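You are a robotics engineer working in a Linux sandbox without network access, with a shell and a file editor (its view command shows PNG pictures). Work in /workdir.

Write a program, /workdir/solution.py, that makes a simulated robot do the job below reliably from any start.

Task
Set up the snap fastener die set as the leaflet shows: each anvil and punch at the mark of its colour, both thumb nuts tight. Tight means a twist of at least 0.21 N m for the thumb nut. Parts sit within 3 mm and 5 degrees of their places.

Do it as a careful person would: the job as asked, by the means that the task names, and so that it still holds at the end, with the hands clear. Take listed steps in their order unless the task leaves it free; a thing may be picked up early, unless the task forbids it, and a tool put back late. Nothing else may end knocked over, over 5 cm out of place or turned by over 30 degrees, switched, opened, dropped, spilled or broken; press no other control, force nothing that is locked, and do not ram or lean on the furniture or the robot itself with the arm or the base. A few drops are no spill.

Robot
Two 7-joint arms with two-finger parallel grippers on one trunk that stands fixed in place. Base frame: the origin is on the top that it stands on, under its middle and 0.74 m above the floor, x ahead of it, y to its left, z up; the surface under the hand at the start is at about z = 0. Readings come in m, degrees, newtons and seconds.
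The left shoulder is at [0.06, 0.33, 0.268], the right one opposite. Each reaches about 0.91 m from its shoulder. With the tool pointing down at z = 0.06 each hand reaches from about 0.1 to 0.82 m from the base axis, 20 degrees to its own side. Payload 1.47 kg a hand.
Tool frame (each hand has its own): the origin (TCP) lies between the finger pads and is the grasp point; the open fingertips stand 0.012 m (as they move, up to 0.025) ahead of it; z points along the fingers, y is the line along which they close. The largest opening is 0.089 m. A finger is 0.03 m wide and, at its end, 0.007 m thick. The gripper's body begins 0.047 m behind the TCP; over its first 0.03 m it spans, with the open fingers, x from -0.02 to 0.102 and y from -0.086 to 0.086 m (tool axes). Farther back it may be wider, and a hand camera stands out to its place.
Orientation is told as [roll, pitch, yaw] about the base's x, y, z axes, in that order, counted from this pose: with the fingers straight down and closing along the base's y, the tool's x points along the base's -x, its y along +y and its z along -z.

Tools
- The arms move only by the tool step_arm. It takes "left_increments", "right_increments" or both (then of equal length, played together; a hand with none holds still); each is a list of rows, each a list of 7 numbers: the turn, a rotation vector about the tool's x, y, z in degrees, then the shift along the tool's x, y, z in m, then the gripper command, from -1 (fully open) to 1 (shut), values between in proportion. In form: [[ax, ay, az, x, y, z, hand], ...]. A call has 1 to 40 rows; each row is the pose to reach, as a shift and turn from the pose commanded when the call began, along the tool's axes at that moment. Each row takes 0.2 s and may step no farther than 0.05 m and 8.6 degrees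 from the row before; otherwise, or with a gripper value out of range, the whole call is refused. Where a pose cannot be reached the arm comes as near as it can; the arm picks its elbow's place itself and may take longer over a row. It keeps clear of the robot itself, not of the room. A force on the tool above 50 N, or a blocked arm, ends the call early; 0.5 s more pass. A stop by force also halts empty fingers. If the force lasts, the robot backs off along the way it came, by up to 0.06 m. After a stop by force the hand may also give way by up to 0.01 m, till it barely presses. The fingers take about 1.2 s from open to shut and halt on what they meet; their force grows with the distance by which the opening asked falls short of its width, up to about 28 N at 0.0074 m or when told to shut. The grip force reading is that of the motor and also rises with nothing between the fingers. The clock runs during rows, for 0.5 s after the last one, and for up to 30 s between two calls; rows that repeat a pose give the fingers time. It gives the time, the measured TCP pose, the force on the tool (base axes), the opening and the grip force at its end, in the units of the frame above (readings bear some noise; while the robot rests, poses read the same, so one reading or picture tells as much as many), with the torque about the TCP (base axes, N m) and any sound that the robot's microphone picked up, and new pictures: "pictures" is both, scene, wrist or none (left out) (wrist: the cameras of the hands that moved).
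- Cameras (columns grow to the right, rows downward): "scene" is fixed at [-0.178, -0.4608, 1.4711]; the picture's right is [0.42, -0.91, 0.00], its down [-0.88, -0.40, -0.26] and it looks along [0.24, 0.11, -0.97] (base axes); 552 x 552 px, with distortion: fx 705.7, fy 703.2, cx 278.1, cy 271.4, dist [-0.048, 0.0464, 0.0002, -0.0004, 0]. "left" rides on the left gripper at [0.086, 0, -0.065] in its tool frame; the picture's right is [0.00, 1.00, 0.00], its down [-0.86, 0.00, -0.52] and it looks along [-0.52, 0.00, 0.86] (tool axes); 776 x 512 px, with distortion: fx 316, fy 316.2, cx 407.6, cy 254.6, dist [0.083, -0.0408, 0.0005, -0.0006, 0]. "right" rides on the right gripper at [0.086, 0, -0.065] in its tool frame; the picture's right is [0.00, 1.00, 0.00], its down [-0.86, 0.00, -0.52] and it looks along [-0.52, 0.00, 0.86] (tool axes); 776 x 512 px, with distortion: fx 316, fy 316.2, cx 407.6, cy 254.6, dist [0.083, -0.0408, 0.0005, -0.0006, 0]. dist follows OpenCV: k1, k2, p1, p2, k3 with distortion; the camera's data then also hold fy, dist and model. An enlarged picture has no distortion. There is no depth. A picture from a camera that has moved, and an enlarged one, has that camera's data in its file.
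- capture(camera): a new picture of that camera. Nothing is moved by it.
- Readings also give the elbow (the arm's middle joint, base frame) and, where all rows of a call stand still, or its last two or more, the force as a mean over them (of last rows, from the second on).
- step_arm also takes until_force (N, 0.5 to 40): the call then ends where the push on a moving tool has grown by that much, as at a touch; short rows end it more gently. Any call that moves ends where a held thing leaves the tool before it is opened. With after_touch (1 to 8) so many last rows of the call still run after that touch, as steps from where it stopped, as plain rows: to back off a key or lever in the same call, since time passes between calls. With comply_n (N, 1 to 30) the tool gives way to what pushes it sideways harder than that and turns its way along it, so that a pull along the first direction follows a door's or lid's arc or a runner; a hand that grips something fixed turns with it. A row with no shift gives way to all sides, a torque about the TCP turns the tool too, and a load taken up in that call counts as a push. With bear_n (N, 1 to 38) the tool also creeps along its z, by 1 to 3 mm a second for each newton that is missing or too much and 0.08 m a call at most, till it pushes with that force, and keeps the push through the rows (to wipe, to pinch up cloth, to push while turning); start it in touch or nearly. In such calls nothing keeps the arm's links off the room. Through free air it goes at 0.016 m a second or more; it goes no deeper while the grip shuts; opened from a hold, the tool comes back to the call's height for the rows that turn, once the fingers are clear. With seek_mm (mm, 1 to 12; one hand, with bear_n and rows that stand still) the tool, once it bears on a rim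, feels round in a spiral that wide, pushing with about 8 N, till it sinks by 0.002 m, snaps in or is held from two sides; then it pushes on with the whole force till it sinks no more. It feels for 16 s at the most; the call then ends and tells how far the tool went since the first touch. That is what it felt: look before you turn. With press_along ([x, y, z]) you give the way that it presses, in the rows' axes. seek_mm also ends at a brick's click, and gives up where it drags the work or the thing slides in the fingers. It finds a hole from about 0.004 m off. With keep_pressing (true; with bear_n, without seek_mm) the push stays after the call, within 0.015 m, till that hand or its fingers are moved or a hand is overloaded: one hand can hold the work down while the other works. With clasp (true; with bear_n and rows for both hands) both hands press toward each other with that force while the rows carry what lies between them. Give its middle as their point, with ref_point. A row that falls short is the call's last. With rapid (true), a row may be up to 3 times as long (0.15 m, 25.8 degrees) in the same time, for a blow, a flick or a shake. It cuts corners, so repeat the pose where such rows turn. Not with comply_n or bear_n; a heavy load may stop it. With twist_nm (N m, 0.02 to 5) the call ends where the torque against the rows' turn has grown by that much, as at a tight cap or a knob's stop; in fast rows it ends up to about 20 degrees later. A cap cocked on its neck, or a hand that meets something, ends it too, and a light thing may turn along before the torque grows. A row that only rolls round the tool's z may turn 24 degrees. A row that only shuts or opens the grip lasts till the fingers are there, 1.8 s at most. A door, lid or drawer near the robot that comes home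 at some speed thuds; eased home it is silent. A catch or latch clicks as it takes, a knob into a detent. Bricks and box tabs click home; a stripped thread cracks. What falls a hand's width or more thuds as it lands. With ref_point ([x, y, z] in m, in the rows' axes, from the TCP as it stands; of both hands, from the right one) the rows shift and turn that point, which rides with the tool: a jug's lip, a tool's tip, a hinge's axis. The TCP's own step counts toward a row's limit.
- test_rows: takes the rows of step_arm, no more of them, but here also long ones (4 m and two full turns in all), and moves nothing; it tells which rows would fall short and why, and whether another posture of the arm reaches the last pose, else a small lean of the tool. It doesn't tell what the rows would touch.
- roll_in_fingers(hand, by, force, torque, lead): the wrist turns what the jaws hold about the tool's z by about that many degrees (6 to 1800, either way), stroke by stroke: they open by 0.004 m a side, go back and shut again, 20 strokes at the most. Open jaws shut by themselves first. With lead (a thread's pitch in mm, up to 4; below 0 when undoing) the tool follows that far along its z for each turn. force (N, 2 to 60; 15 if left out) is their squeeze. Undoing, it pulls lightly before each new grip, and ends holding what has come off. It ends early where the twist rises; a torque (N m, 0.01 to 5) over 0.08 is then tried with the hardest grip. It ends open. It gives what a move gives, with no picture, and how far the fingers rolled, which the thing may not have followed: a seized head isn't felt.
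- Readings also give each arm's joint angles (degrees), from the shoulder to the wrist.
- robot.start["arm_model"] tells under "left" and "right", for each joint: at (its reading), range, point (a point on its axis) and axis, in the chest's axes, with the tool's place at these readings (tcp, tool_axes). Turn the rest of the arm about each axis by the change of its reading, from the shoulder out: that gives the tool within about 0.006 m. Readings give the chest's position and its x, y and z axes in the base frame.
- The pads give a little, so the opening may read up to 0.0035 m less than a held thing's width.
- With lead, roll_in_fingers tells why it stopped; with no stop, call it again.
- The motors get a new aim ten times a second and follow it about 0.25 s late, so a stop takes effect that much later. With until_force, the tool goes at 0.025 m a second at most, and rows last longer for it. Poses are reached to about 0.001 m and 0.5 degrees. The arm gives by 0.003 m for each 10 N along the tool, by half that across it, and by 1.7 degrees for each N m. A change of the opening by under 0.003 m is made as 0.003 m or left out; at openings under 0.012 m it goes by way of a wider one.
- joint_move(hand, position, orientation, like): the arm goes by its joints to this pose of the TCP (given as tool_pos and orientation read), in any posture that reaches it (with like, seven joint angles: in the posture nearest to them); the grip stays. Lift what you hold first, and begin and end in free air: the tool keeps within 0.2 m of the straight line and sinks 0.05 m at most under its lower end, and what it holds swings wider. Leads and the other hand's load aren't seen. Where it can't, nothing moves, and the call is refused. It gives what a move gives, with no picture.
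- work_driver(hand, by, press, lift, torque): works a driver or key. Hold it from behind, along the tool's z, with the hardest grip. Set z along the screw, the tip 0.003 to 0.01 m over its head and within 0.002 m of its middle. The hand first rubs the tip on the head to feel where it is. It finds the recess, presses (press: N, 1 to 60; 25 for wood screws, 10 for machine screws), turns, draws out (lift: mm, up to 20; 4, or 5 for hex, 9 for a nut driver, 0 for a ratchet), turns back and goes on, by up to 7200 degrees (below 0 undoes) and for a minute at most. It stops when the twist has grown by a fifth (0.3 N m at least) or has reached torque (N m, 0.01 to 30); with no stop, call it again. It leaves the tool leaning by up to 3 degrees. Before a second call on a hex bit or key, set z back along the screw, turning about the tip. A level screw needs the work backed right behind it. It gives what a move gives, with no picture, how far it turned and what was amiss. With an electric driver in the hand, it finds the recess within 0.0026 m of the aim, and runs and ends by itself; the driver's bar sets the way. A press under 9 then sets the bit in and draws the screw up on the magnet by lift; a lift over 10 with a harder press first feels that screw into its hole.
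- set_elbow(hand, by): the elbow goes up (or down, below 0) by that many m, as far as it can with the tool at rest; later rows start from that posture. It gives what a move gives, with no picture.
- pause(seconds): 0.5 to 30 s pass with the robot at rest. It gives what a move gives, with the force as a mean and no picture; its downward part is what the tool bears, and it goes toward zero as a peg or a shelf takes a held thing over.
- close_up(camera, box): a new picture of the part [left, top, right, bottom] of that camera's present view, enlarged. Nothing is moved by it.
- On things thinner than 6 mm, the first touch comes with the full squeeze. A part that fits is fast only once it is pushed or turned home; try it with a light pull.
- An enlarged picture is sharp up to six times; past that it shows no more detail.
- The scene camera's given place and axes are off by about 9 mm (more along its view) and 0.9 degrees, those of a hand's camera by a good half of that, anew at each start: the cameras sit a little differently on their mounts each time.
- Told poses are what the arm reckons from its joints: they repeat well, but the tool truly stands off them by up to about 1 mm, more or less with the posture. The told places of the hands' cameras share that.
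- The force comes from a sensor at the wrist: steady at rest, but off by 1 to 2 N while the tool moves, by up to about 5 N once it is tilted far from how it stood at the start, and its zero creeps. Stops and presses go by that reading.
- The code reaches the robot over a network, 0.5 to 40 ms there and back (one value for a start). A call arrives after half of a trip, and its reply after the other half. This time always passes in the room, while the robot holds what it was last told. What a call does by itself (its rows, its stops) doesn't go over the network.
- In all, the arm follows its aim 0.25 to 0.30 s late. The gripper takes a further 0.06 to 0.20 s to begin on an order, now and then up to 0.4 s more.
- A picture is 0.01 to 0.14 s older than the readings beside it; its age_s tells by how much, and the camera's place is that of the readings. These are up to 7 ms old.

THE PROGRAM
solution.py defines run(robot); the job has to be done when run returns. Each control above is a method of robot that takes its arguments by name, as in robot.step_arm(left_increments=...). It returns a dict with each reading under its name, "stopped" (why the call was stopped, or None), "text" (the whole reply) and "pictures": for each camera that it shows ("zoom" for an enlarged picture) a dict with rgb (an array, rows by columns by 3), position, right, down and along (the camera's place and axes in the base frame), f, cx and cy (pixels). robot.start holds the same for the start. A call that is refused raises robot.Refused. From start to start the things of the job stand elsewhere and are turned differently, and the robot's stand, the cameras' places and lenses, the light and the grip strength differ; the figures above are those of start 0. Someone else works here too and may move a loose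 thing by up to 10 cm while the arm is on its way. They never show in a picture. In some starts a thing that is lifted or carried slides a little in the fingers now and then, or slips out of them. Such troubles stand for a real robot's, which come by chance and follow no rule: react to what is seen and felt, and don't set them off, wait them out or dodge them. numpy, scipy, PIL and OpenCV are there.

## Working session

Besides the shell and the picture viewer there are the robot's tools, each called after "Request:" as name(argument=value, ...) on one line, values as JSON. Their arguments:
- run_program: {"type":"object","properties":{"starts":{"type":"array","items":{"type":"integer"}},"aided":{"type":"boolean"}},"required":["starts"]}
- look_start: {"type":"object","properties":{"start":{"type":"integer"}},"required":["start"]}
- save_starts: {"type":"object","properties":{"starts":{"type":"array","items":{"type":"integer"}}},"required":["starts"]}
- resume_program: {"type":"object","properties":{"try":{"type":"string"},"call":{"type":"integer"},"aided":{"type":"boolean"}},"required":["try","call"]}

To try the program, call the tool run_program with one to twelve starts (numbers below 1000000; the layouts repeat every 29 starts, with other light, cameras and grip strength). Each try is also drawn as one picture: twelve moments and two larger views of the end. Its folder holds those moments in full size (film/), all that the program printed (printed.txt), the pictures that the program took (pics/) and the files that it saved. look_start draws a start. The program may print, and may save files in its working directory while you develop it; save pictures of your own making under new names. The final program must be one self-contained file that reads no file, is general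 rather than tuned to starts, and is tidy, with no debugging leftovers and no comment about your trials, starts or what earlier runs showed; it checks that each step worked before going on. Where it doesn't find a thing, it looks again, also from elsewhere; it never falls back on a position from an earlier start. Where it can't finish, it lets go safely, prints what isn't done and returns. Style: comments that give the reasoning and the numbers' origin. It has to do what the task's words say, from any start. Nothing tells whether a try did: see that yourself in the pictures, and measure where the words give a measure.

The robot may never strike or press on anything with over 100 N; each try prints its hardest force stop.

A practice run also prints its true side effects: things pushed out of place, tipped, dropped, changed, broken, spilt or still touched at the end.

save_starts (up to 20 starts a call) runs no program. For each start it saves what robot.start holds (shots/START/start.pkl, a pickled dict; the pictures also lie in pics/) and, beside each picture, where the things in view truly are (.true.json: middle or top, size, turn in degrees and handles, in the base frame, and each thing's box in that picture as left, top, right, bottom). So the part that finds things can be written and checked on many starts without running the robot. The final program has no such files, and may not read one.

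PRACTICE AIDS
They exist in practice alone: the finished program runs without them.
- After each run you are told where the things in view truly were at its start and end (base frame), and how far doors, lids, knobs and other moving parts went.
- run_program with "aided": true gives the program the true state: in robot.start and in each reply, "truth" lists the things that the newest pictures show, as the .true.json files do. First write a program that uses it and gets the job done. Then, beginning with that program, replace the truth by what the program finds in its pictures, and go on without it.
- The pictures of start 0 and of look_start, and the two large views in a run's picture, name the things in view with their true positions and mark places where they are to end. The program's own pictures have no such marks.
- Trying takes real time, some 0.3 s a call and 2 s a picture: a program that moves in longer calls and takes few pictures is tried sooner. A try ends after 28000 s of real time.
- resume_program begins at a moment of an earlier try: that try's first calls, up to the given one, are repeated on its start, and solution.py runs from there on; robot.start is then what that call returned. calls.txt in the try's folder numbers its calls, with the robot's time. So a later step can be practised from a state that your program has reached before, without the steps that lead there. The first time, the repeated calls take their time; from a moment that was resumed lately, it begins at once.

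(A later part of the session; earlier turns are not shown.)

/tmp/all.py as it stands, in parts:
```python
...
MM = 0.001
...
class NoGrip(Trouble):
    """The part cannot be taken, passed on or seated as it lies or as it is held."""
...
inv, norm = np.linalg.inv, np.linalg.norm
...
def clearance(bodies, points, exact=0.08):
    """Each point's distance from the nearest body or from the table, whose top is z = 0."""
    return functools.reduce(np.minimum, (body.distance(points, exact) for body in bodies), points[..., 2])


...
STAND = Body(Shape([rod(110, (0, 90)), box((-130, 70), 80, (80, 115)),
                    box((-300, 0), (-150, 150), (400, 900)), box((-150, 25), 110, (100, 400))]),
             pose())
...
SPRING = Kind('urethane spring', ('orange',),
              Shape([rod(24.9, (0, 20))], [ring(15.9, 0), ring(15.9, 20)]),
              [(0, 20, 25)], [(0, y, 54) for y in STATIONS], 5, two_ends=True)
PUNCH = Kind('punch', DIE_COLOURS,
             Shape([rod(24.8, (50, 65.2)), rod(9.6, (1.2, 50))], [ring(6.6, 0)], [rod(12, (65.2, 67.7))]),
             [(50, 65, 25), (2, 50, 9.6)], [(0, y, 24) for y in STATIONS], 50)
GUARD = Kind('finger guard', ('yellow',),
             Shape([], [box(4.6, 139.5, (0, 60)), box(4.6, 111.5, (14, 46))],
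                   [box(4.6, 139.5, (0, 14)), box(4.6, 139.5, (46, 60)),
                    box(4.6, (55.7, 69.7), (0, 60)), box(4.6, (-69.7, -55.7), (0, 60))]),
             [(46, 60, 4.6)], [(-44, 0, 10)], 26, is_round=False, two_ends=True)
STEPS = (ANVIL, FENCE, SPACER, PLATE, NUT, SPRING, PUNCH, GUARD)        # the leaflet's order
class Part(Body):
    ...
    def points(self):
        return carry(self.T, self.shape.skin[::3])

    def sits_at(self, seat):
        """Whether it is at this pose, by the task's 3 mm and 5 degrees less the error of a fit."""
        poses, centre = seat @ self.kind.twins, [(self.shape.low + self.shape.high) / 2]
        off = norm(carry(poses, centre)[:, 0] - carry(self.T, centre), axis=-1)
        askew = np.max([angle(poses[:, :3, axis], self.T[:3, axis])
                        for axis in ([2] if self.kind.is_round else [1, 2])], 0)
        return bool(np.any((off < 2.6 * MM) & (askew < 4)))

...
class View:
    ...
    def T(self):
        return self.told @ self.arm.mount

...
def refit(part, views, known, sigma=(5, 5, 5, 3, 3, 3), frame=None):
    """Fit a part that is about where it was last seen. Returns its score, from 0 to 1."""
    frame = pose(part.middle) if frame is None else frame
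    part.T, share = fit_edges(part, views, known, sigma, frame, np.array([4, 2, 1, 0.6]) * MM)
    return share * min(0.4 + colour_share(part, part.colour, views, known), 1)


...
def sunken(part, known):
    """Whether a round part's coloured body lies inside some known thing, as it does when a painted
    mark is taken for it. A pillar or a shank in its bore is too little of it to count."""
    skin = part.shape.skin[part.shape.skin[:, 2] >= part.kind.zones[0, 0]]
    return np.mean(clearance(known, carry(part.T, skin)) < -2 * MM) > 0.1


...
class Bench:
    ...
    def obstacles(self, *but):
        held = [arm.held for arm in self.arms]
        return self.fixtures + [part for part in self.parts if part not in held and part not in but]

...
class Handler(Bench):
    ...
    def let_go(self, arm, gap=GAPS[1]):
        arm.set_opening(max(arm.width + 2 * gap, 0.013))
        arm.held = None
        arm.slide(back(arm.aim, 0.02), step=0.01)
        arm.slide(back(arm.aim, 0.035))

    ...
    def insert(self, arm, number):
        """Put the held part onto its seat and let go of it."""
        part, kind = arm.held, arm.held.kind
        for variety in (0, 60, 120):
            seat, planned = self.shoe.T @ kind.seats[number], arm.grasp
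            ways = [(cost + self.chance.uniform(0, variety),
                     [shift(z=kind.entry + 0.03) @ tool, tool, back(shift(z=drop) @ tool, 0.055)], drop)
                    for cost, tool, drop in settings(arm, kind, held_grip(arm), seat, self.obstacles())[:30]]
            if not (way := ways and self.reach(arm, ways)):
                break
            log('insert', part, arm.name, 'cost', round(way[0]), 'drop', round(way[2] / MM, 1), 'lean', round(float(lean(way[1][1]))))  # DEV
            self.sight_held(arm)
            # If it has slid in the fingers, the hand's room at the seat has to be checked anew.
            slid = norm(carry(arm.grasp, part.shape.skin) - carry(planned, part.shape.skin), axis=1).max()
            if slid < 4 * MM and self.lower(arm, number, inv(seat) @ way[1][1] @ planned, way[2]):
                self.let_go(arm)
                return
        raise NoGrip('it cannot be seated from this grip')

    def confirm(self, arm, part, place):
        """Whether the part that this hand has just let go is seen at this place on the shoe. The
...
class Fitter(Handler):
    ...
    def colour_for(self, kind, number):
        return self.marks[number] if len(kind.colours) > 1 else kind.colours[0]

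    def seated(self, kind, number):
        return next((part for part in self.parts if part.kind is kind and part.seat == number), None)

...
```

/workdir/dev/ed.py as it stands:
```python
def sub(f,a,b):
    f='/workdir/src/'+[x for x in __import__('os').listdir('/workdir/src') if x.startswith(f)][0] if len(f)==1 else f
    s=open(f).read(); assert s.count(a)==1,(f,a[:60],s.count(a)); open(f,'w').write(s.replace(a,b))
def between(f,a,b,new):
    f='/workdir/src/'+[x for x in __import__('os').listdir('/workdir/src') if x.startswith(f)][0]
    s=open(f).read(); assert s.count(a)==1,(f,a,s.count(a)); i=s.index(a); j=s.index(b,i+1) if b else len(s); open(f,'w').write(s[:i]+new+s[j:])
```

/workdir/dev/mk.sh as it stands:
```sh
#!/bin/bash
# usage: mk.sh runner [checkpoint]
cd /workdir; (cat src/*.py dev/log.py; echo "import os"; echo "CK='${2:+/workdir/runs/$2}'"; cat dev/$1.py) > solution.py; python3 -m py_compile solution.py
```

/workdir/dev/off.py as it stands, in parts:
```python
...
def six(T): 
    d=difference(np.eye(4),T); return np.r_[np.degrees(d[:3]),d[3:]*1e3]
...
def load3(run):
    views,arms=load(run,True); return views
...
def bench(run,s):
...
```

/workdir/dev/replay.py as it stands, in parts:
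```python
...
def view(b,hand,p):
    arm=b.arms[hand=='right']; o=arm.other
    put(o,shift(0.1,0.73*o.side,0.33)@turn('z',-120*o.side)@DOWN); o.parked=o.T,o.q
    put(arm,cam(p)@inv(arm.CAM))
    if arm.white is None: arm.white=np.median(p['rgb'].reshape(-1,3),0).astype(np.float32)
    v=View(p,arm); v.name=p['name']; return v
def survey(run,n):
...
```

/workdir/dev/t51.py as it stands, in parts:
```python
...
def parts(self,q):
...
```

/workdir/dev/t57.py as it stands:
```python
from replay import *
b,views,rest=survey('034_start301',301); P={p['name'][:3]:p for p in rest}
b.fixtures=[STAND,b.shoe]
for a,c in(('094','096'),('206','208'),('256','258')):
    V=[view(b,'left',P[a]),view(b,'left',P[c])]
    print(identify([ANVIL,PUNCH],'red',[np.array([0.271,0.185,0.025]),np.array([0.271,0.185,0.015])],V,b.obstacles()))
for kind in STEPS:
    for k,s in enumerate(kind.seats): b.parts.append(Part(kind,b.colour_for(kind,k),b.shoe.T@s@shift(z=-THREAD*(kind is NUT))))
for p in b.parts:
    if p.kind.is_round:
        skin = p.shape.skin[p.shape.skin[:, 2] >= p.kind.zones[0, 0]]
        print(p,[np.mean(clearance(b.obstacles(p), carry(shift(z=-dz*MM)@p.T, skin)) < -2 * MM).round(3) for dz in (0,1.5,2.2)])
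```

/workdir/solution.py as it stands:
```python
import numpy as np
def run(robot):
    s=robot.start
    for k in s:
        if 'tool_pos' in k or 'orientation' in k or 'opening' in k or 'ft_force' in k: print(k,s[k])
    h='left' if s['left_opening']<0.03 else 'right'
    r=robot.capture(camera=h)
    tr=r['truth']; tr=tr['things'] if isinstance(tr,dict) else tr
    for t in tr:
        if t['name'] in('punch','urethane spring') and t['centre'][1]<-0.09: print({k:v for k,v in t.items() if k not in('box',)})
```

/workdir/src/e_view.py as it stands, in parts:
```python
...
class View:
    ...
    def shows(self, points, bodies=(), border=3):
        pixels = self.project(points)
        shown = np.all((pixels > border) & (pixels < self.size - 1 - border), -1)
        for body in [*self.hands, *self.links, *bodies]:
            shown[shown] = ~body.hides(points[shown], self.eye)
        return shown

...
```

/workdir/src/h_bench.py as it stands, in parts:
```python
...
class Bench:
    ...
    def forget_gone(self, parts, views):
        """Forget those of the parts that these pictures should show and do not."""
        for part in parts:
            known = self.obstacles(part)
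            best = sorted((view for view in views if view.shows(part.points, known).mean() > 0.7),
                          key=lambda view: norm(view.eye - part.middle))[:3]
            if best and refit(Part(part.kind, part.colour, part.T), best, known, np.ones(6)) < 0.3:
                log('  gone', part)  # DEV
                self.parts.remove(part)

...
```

```bash
cd /workdir/dev && python3 - <<'E'
from ed import *
sub('g','< -2 * MM) > 0.1','< -4.5 * MM) > 0.15')
sub('j','''                self.let_go(arm)
                return
        raise NoGrip('it cannot be seated from this grip')''','''                self.let_go(arm)
                return
            if slid < 4 * MM and kind is PUNCH:         # it may have upset its spring
                break
        raise NoGrip('it cannot be seated from this grip')''')
E
python3 t57.py | sed -n 3,8p | cut -c1-100
cat > t58.py <<'E'
from off import *
for run in sys.argv[1:]:
    V=load3(run); views=V[-2:]; b=bench(run,views[-1].meta['state'])
    for part in b.parts:
        if part.kind not in (SPRING,PUNCH,GUARD): continue
        known=b.obstacles(part); sh=[v.shows(part.points,known).mean() for v in views]
        p=Part(part.kind,part.colour,part.T); s=refit(p,views,known,np.ones(6))
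        p2=Part(part.kind,part.colour,part.T); s2=refit(p2,views,known)
        print(part,np.array(sh),round(s,2),p.sits_at(part.T),round(s2,2),p2.sits_at(part.T),six(inv(part.T)@p2.T))
E
python3 t58.py 036_start301 036_start298 036_start302
cat > t59.py <<'E'
from replay import *
b,views,rest=survey('034_start298',298)
P={p['name'][:3]:p for p in rest}; arm=b.arms[0]
b.fixtures=[STAND,b.shoe]
for kind in STEPS[:6]:
    for k,s in enumerate(kind.seats): b.parts.append(Part(kind,b.colour_for(kind,k),b.shoe.T@s)); b.parts[-1].seat=k
part=b.seated(SPRING,0); known=b.obstacles(part); arm.opening=0.025
for ns in (['588'],['598'],['607'],['598','607']):
    views=[view(b,'left',P[n]) for n in ns]
    p=Part(part.kind,part.colour,part.T); s=refit(p,views,known,np.ones(6))
    p2=Part(part.kind,part.colour,part.T); s2=refit(p2,views,known)
    print(ns,round(s,2),p.sits_at(part.T),round(s2,2),p2.sits_at(part.T),six(inv(part.T)@p2.T))
E
python3 t59.py
```

```text
   identify red [('anvil', 0.22, 48), ('anvil', 0.17, 43), ('anvil', 0.17, 97), ('punch', 0.16, 83),
None
   identify red [('anvil', 0.37, 78), ('anvil', 0.37, 77), ('anvil', 0.36, 77), ('anvil', 0.14, 45),
None
   identify red [('anvil', 0.34, 63), ('anvil', 0.21, 46), ('anvil', 0.19, 26), ('anvil', 0.19, 78),
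None
yellow finger guard [0.95 0.94] 0.91 True 0.91 True [ 0.8   0.28 -0.17  0.05  0.86  1.8 ]
blue punch [0.5 0.5] 0.91 True 0.91 True [ 0.03  0.17  0.   -0.76 -0.16  0.39]
green punch [0.5 0.5] 0.9 True 0.92 True [ 1.34  0.45 -0.   -1.35  1.41  0.5 ]
orange urethane spring [0.47 0.47] 0.74 True 0.73 True [ 0.23  0.33  0.   -1.16  0.54  1.31]
orange urethane spring [0.47 0.47] 0.67 True 0.69 True [ 1.4   0.17  0.   -0.78  0.78  0.95]
red punch [0.5 0.5] 0.85 True 0.87 True [ 0.46 -0.54  0.   -0.07  0.36  0.2 ]
orange urethane spring [0.47 0.4 ] 0.64 True 0.64 True [ 1.79 -1.47 -0.    0.07  0.73  0.79]
yellow finger guard [0.94 0.95] 0.91 True 0.9 True [ 0.34  0.29 -0.08 -0.2  -0.13  1.7 ]
orange urethane spring [0.4  0.47] 0.85 True 0.85 True [ 1.15  0.11 -0.   -0.33  1.05  1.47]
orange urethane spring [0.47 0.47] 0.65 True 0.67 True [-1.39  0.19  0.    0.15 -0.07  1.21]
orange urethane spring [0.47 0.47] 0.75 True 0.74 True [-0.84  0.8   0.    0.14  1.2   1.45]
red punch [0.5 0.5] 0.83 True 0.83 True [ 1.22  0.87 -0.   -0.93  1.43  0.2 ]
blue punch [0.5 0.5] 0.85 True 0.87 True [-0.04 -0.16 -0.    0.36  0.12  0.4 ]
green punch [0.5 0.5] 0.85 True 0.93 True [ 0.69  2.36  0.   -1.71  1.85  0.6 ]
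green punch [0.5 0.5] 0.84 True 0.87 False [ 1.74  2.42 -0.   -2.85  2.03  2.28]
orange urethane spring [0.47 0.47] 0.7 True 0.62 True [ 0.53 -1.01  0.   -0.19  0.45  2.34]
orange urethane spring [0.47 0.47] 0.61 True 0.64 True [-2.53  1.16  0.   -0.06 -0.31  2.49]
orange urethane spring [0.47 0.4 ] 0.74 True 0.78 True [-1.4  -0.19  0.    0.76  0.53  2.37]
blue punch [0.5 0.5] 0.9 True 0.93 True [-0.79 -0.54  0.    0.86 -0.26  1.63]
red punch [0.5 0.5] 0.85 True 0.84 True [-1.06 -0.08  0.    0.47 -0.3   1.15]
yellow finger guard [0.95 0.94] 0.9 True 0.9 True [-0.22  0.03 -0.03  0.33 -0.49  0.76]
left [ 0.24 -0.06  0.02] [0.26 0.24 0.2  0.32]
right [ 0.25 -0.06  0.02] [0.09 0.44 0.42 0.31]
['588'] 0.77 True 0.86 True [-0.43  0.02 -0.   -1.52 -0.48 -0.34]
['598'] 0.25 True 0.33 False [ 2.68 -8.86  0.02 -0.51  3.86 -1.19]
['607'] 0.16 True 0.23 True [-2.73 -0.87 -0.    0.97  1.13 -1.83]
['598', '607'] 0.19 True 0.25 False [ 0.38 -2.66 -0.01 -2.24  2.91 -2.54]
```

```bash
cd /workdir/dev && python3 - <<'E'
from ed import *
sub('g','< -4.5 * MM) > 0.15','< -3.5 * MM) > 0.1')
sub('h','''            best = sorted((view for view in views if view.shows(part.points, known).mean() > 0.7),''',
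'''            bare = part.points[clearance(known, part.points) > MM]
            best = sorted((view for view in views if view.shows(bare, known).sum() > 0.7 * len(bare)),''')
E
python3 t57.py | sed -n 3,8p | cut -c1-100; sed -i 's/v.shows(part.points,known).mean()/v.shows(part.points[clearance(known,part.points)>MM],known).mean()/' t58.py; python3 t58.py 036_start302 | cut -c1-50; grep checkpoint ../runs/036_start302/log.txt | tail -8; cd ..; dev/mk.sh run_work 036_start302/ck$(grep "checkpoint.*punch 0" runs/036_start302/log.txt | head -1 | sed -E 's/.*checkpoint ([0-9]+).*/\1/').pkl; tail -18 solution.py | head -3
```

```text
   identify red [('anvil', 0.17, 43), ('anvil', 0.17, 97), ('punch', 0.16, 83), ('anvil', -0.07, 87)
None
   identify red [('anvil', 0.14, 45), ('punch', 0.04, 63), ('anvil', -0.08, 80), ('anvil', -0.1, 99)
None
   identify red [('anvil', -0.49, 88), ('anvil', -0.62, 75), ('anvil', -0.64, 57), ('anvil', -0.65, 
None
green punch [0.52 0.52] 0.84 True 0.87 False [ 1.7
orange urethane spring [0.4 1. ] 0.7 True 0.62 Tru
orange urethane spring [0.2 1. ] 0.61 True 0.64 Tr
orange urethane spring [0.2 1. ] 0.74 True 0.78 Tr
blue punch [0.52 0.52] 0.9 True 0.93 True [-0.79 -
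red punch [0.52 0.52] 0.85 True 0.84 True [-1.06 -
yellow finger guard [1.   0.98] 0.9 True 0.9 True 
[1411s c439 #107] == checkpoint 439 urethane spring 2
[1449s c463 #111] == checkpoint 463 punch 0
[1516s c489 #115] == checkpoint 489 punch 1
[1553s c510 #118] == checkpoint 510 punch 2
[1614s c534 #121] == checkpoint 534 punch 1
[1725s c558 #125] == checkpoint 558 punch 2
[1800s c585 #129] == checkpoint 585 finger guard 0
[1927s c633 #136] == checkpoint 633 finger guard 0
import os
CK='/workdir/runs/036_start302/ck463.pkl'
```

```bash
cd /workdir/dev && python3 - <<'E'
from ed import *
sub('h','''            bare = part.points[clearance(known, part.points) > MM]
            best = sorted((view for view in views if view.shows(bare, known).sum() > 0.7 * len(bare)),''',
'''            enough = 0.7 if part.seat is None else 0.35         # a seat hides up to half of a part
            best = sorted((view for view in views if view.shows(part.points, known).mean() > enough),''')
E
cd ..; dev/mk.sh run_work 036_start302/ck463.pkl
```

```text
(no output)
```

Request:
resume_program(try="036_start302", call=463, aided=true)

```text
start 302: the program ran to its end; ended at 1466 s after 160 calls; force stops 0; side effects: none; picture: runs/039_start302/film.png
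truly, at the start (base frame, m): anvil middle [0.255, 0.31, 0.019], turned -90.0 degrees; punch middle [0.314, 0.221, 0.01], turned -102.0 degrees; urethane spring middle [0.516, -0.27, 0.01], turned 30.0 degrees; anvil middle [0.092, 0.171, 0.013], turned -146.0 degrees; punch middle [0.293, 0.357, 0.01], turned -7.0 degrees; urethane spring middle [0.184, -0.144, 0.01], turned -132.0 degrees; anvil middle [0.224, 0.375, 0.013], turned 141.0 degrees; punch middle [0.381, 0.293, 0.01], turned 30.0 degrees; urethane spring middle [0.106, -0.219, 0.01], turned -95.0 degrees; cloth fence middle [0.446, 0.168, 0.008], turned 108.0 degrees; guide plate middle [0.403, -0.149, 0.01], turned -94.0 degrees; pillar spacer middle [0.16, -0.002, 0.02], turned -94.0 degrees; pillar spacer middle [0.349, -0.15, 0.02], turned -84.0 degrees; finger guard middle [0.425, 0.39, 0.035], turned -90.0 degrees; thumb nut middle [0.118, -0.138, 0.009], turned 132.0 degrees; thumb nut middle [0.292, -0.214, 0.009], turned 150.0 degrees
truly, at the end (base frame, m): anvil middle [0.295, 0.085, 0.021], turned -135.0 degrees; punch middle [0.296, 0.085, 0.078], turned -95.0 degrees; urethane spring middle [0.296, 0.085, 0.084], turned 85.0 degrees; anvil middle [0.295, 0.04, 0.021], turned -70.0 degrees; punch middle [0.295, 0.04, 0.078], turned -10.0 degrees; urethane spring middle [0.294, -0.005, 0.084], turned -105.0 degrees; anvil middle [0.295, -0.005, 0.021], turned 140.0 degrees; punch middle [0.295, -0.005, 0.078], turned -68.0 degrees; urethane spring middle [0.295, 0.04, 0.084], turned 149.0 degrees; cloth fence middle [0.331, 0.04, 0.028], turned 90.0 degrees; guide plate middle [0.295, 0.041, 0.07], turned -90.0 degrees; pillar spacer middle [0.295, -0.06, 0.04], turned -109.0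 degrees; pillar spacer middle [0.296, 0.14, 0.04], turned -43.0 degrees; finger guard middle [0.251, 0.04, 0.06], turned -90.0 degrees; thumb nut middle [0.295, -0.06, 0.083], turned 172.0 degrees; thumb nut middle [0.295, 0.14, 0.083], turned -171.0 degrees
due []
```

```bash
cd /workdir; r=$(ls -d runs/*start302 | tail -1); echo $r; grep -E "insert|fit |held|down|seek|seated|TROUBLE|gone|Error|refused" $r/log.txt | sed -E 's/  +/ /g; s/force.*//; s/yellow finger //' | cut -c1-170
```

```text
runs/039_start302
[1397s c480 #3] insert green punch left cost 154 drop 0.0 lean 60
[1398s c481 #4] fit 1 0.87 [0.88] [ 0.27 -0.47 0.01 -0.38 0.38 0.03] TRUE-EST [ 0. -0.1 -0.5] tilt 1 vs 1
[1398s c481 #4] held green punch score 0.88 TRUE-EST [ 0. -0.1 -0.5] tilt 1 vs 1 change [ 0.13 -0.47 0.24 -0.09 0.41 -0.31]
[1404s c484 #5] fit 1 0.83 [0.83] [ 0.16 -0.27 -0. -0.11 -0.19 0.14] TRUE-EST [-0.1 0.2 0.3] tilt 1 vs 0
[1421s c489 #6] fit 1 0.81 [0.82 0.83] [ 0.05 -0.31 -0. -0.28 -0.3 -0.19] TRUE-EST [-1.1 0.1 -0.7] tilt 1 vs 0
[1421s c489 #6] held green punch score 0.83 TRUE-EST [-1.1 0.1 -0.7] tilt 1 vs 0 change [ 0.03 -0.31 0.04 0.11 -0.29 -0.34]
[1431s c491 #6] down: height 8.9 drop 0.0 off [-0.86 0.75] 
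[1447s c492 #6] seek: height 0.0 off [-0.46 1.95] 
[1452s c496 #7] seated green punch 0.97 [-0.28 -0.03 -0. -0.61 1.41 1.13] True
[1553s c534 #11] insert red punch right cost 173 drop 7.5 lean 60
[1553s c535 #12] fit 1 0.97 [0.99] [-0.02 0.35 -0.01 -0.47 -0.11 -0.08] TRUE-EST [-0.4 0.6 0.8] tilt 1 vs 0
[1553s c535 #12] held red punch score 0.99 TRUE-EST [-0.4 0.6 0.8] tilt 1 vs 0 change [-0. 0.35 -0.02 -0.26 -0.11 -0.44]
[1557s c538 #13] fit 1 0.92 [0.93] [ 0.03 0.16 -0.01 0.38 -0.15 -0.13] TRUE-EST [0.1 0.2 0.6] tilt 1 vs 0
[1572s c543 #14] fit 1 0.86 [0.82 0.93] [ 0.15 -0.16 0. -0.17 -0.3 -0.56] TRUE-EST [-1. 1.3 -0.3] tilt 1 vs 0
[1572s c543 #14] held red punch score 0.93 TRUE-EST [-1. 1.3 -0.3] tilt 1 vs 0 change [ 0.07 -0.16 0.13 0.44 -0.28 -0.43]
[1580s c545 #14] down: height 7.0 drop 7.5 off [-0.02 0.49] 
[1586s c549 #15] seated red punch 0.97 [ 0.21 0.07 0. 0.57 0.49 -0.26] True
[1635s c564 #16] insert blue punch left cost 196 drop 15.0 lean 60
[1636s c565 #17] fit 1 0.57 [0.57] [-0.03 0.02 -0.01 0.07 0.23 -0.24] TRUE-EST [-1.2 0.2 -0.6] tilt 0 vs 0
[1655s c570 #18] fit 1 0.69 [0.83 0.59] [ 0.19 0.05 -0. -0.13 0.36 -0.94] TRUE-EST [-0.3 0.2 -1.6] tilt 0 vs 0
[1655s c570 #18] held blue punch score 0.83 TRUE-EST [-0.3 0.2 -1.6] tilt 0 vs 0 change [ 0.09 0.05 -0.16 -0.89 0.38 -0.36]
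[1660s c573 #19] fit 1 0.7 [0.71] [-0.07 0. 0.01 0.04 -0.24 0.79] TRUE-EST [-0.7 0.7 -0.3] tilt 0 vs 0
[1675s c578 #20] fit 1 0.77 [0.87 0.7 ] [ 0.12 0.15 -0. -0.09 -0.12 0.58] TRUE-EST [-0.7 0.7 -0.3] tilt 0 vs 0
[1675s c578 #20] held blue punch score 0.87 TRUE-EST [-0.7 0.7 -0.3] tilt 0 vs 0 change [ 0.06 0.15 -0.11 0.42 -0.1 0.37]
[1683s c580 #20] down: height 14.9 drop 15.0 off [-0.51 0.57] 
[1687s c584 #21] seated blue punch 0.63 [-1.64 0.55 -0. -0.13 0.45 0.73] True
[1725s c598 #22] insert guard left cost 0 drop 0.0 lean 0
[1726s c599 #23] fit 1 0.75 [0.76] [ 0.47 0.41 0.38 0.02 0.1 -0.23] TRUE-EST [ 0. -0.2 -0.2] tilt 0 vs 0
[1726s c599 #23] held guard score 0.76 TRUE-EST [ 0. -0.2 -0.2] tilt 0 vs 0 change [ 0.47 0.41 0.38 -0.08 0.22 -0.23]
[1731s c602 #24] fit 1 0.79 [0.8] [ 0.22 0.02 -0.01 -0.22 0.21 -0.31] TRUE-EST [-0.2 -0.1 -0.3] tilt 1 vs 0
[1745s c607 #25] fit 1 0.73 [0.68 0.78] [ 0.19 0.01 -0.03 0.02 0.29 -0.2 ] TRUE-EST [-0.2 0.9 -0.2] tilt 1 vs 0
[1745s c607 #25] held guard score 0.78 TRUE-EST [-0.2 0.9 -0.2] tilt 1 vs 0 change [ 0.19 0.01 -0.03 0.02 0.34 -0.2 ]
[1749s c609 #25] down: height 9.0 drop 0.0 off [0.2 0.38] 
[1761s c610 #25] seek: height -0.4 off [-1.3 1.28] 
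[1775s c617 #27] seated guard 0.85 [-0.25 0.19 0.03 -0.06 -1.08 0.34] True
```

```bash
cd /workdir && ls && wc -l src/* && cat dev/mk.sh dev/final.sh dev/sm.sh
```

```text
__pycache__
allt.json
dev
pics
runs
shots
solution.py
src
src_bak23
src_bak28
src_bak36
start0
view
   251 src/a_geom.py
   138 src/b_models.py
   130 src/c_kin.py
   258 src/d_arm.py
   184 src/e_view.py
    42 src/f_shoe.py
   207 src/g_find.py
   265 src/h_bench.py
   242 src/i_grip.py
   402 src/j_work.py
   122 src/k_job.py
    14 src/l_main.py
  2255 total
#!/bin/bash
# usage: mk.sh runner [checkpoint]
cd /workdir; (cat src/*.py dev/log.py; echo "import os"; echo "CK='${2:+/workdir/runs/$2}'"; cat dev/$1.py) > solution.py; python3 -m py_compile solution.py
#!/bin/bash
cd /workdir; cat src/*.py | grep -v '# DEV$' > solution.py && python3 -m py_compile solution.py && python3 dev/unused.py solution.py; echo long lines: $(awk 'length>110' solution.py | wc -l); wc -l solution.py; md5sum solution.py
#!/bin/bash
# one-line-per-event summary of runs
for r in "$@"; do echo "## $r $(tail -1 /workdir/runs/$r/log.txt | cut -c1-150)"; grep -E "TROUBLE|refused|shove|gone|Error|Stuck|False|seek|!!| far " /workdir/runs/$r/log.txt | sed -E 's/^\[ *[0-9]+s /[/; s/  +/ /g; s/~+\^*//; s/\^+//' | cut -c1-${W:-130} | head -${N:-14}; done
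```

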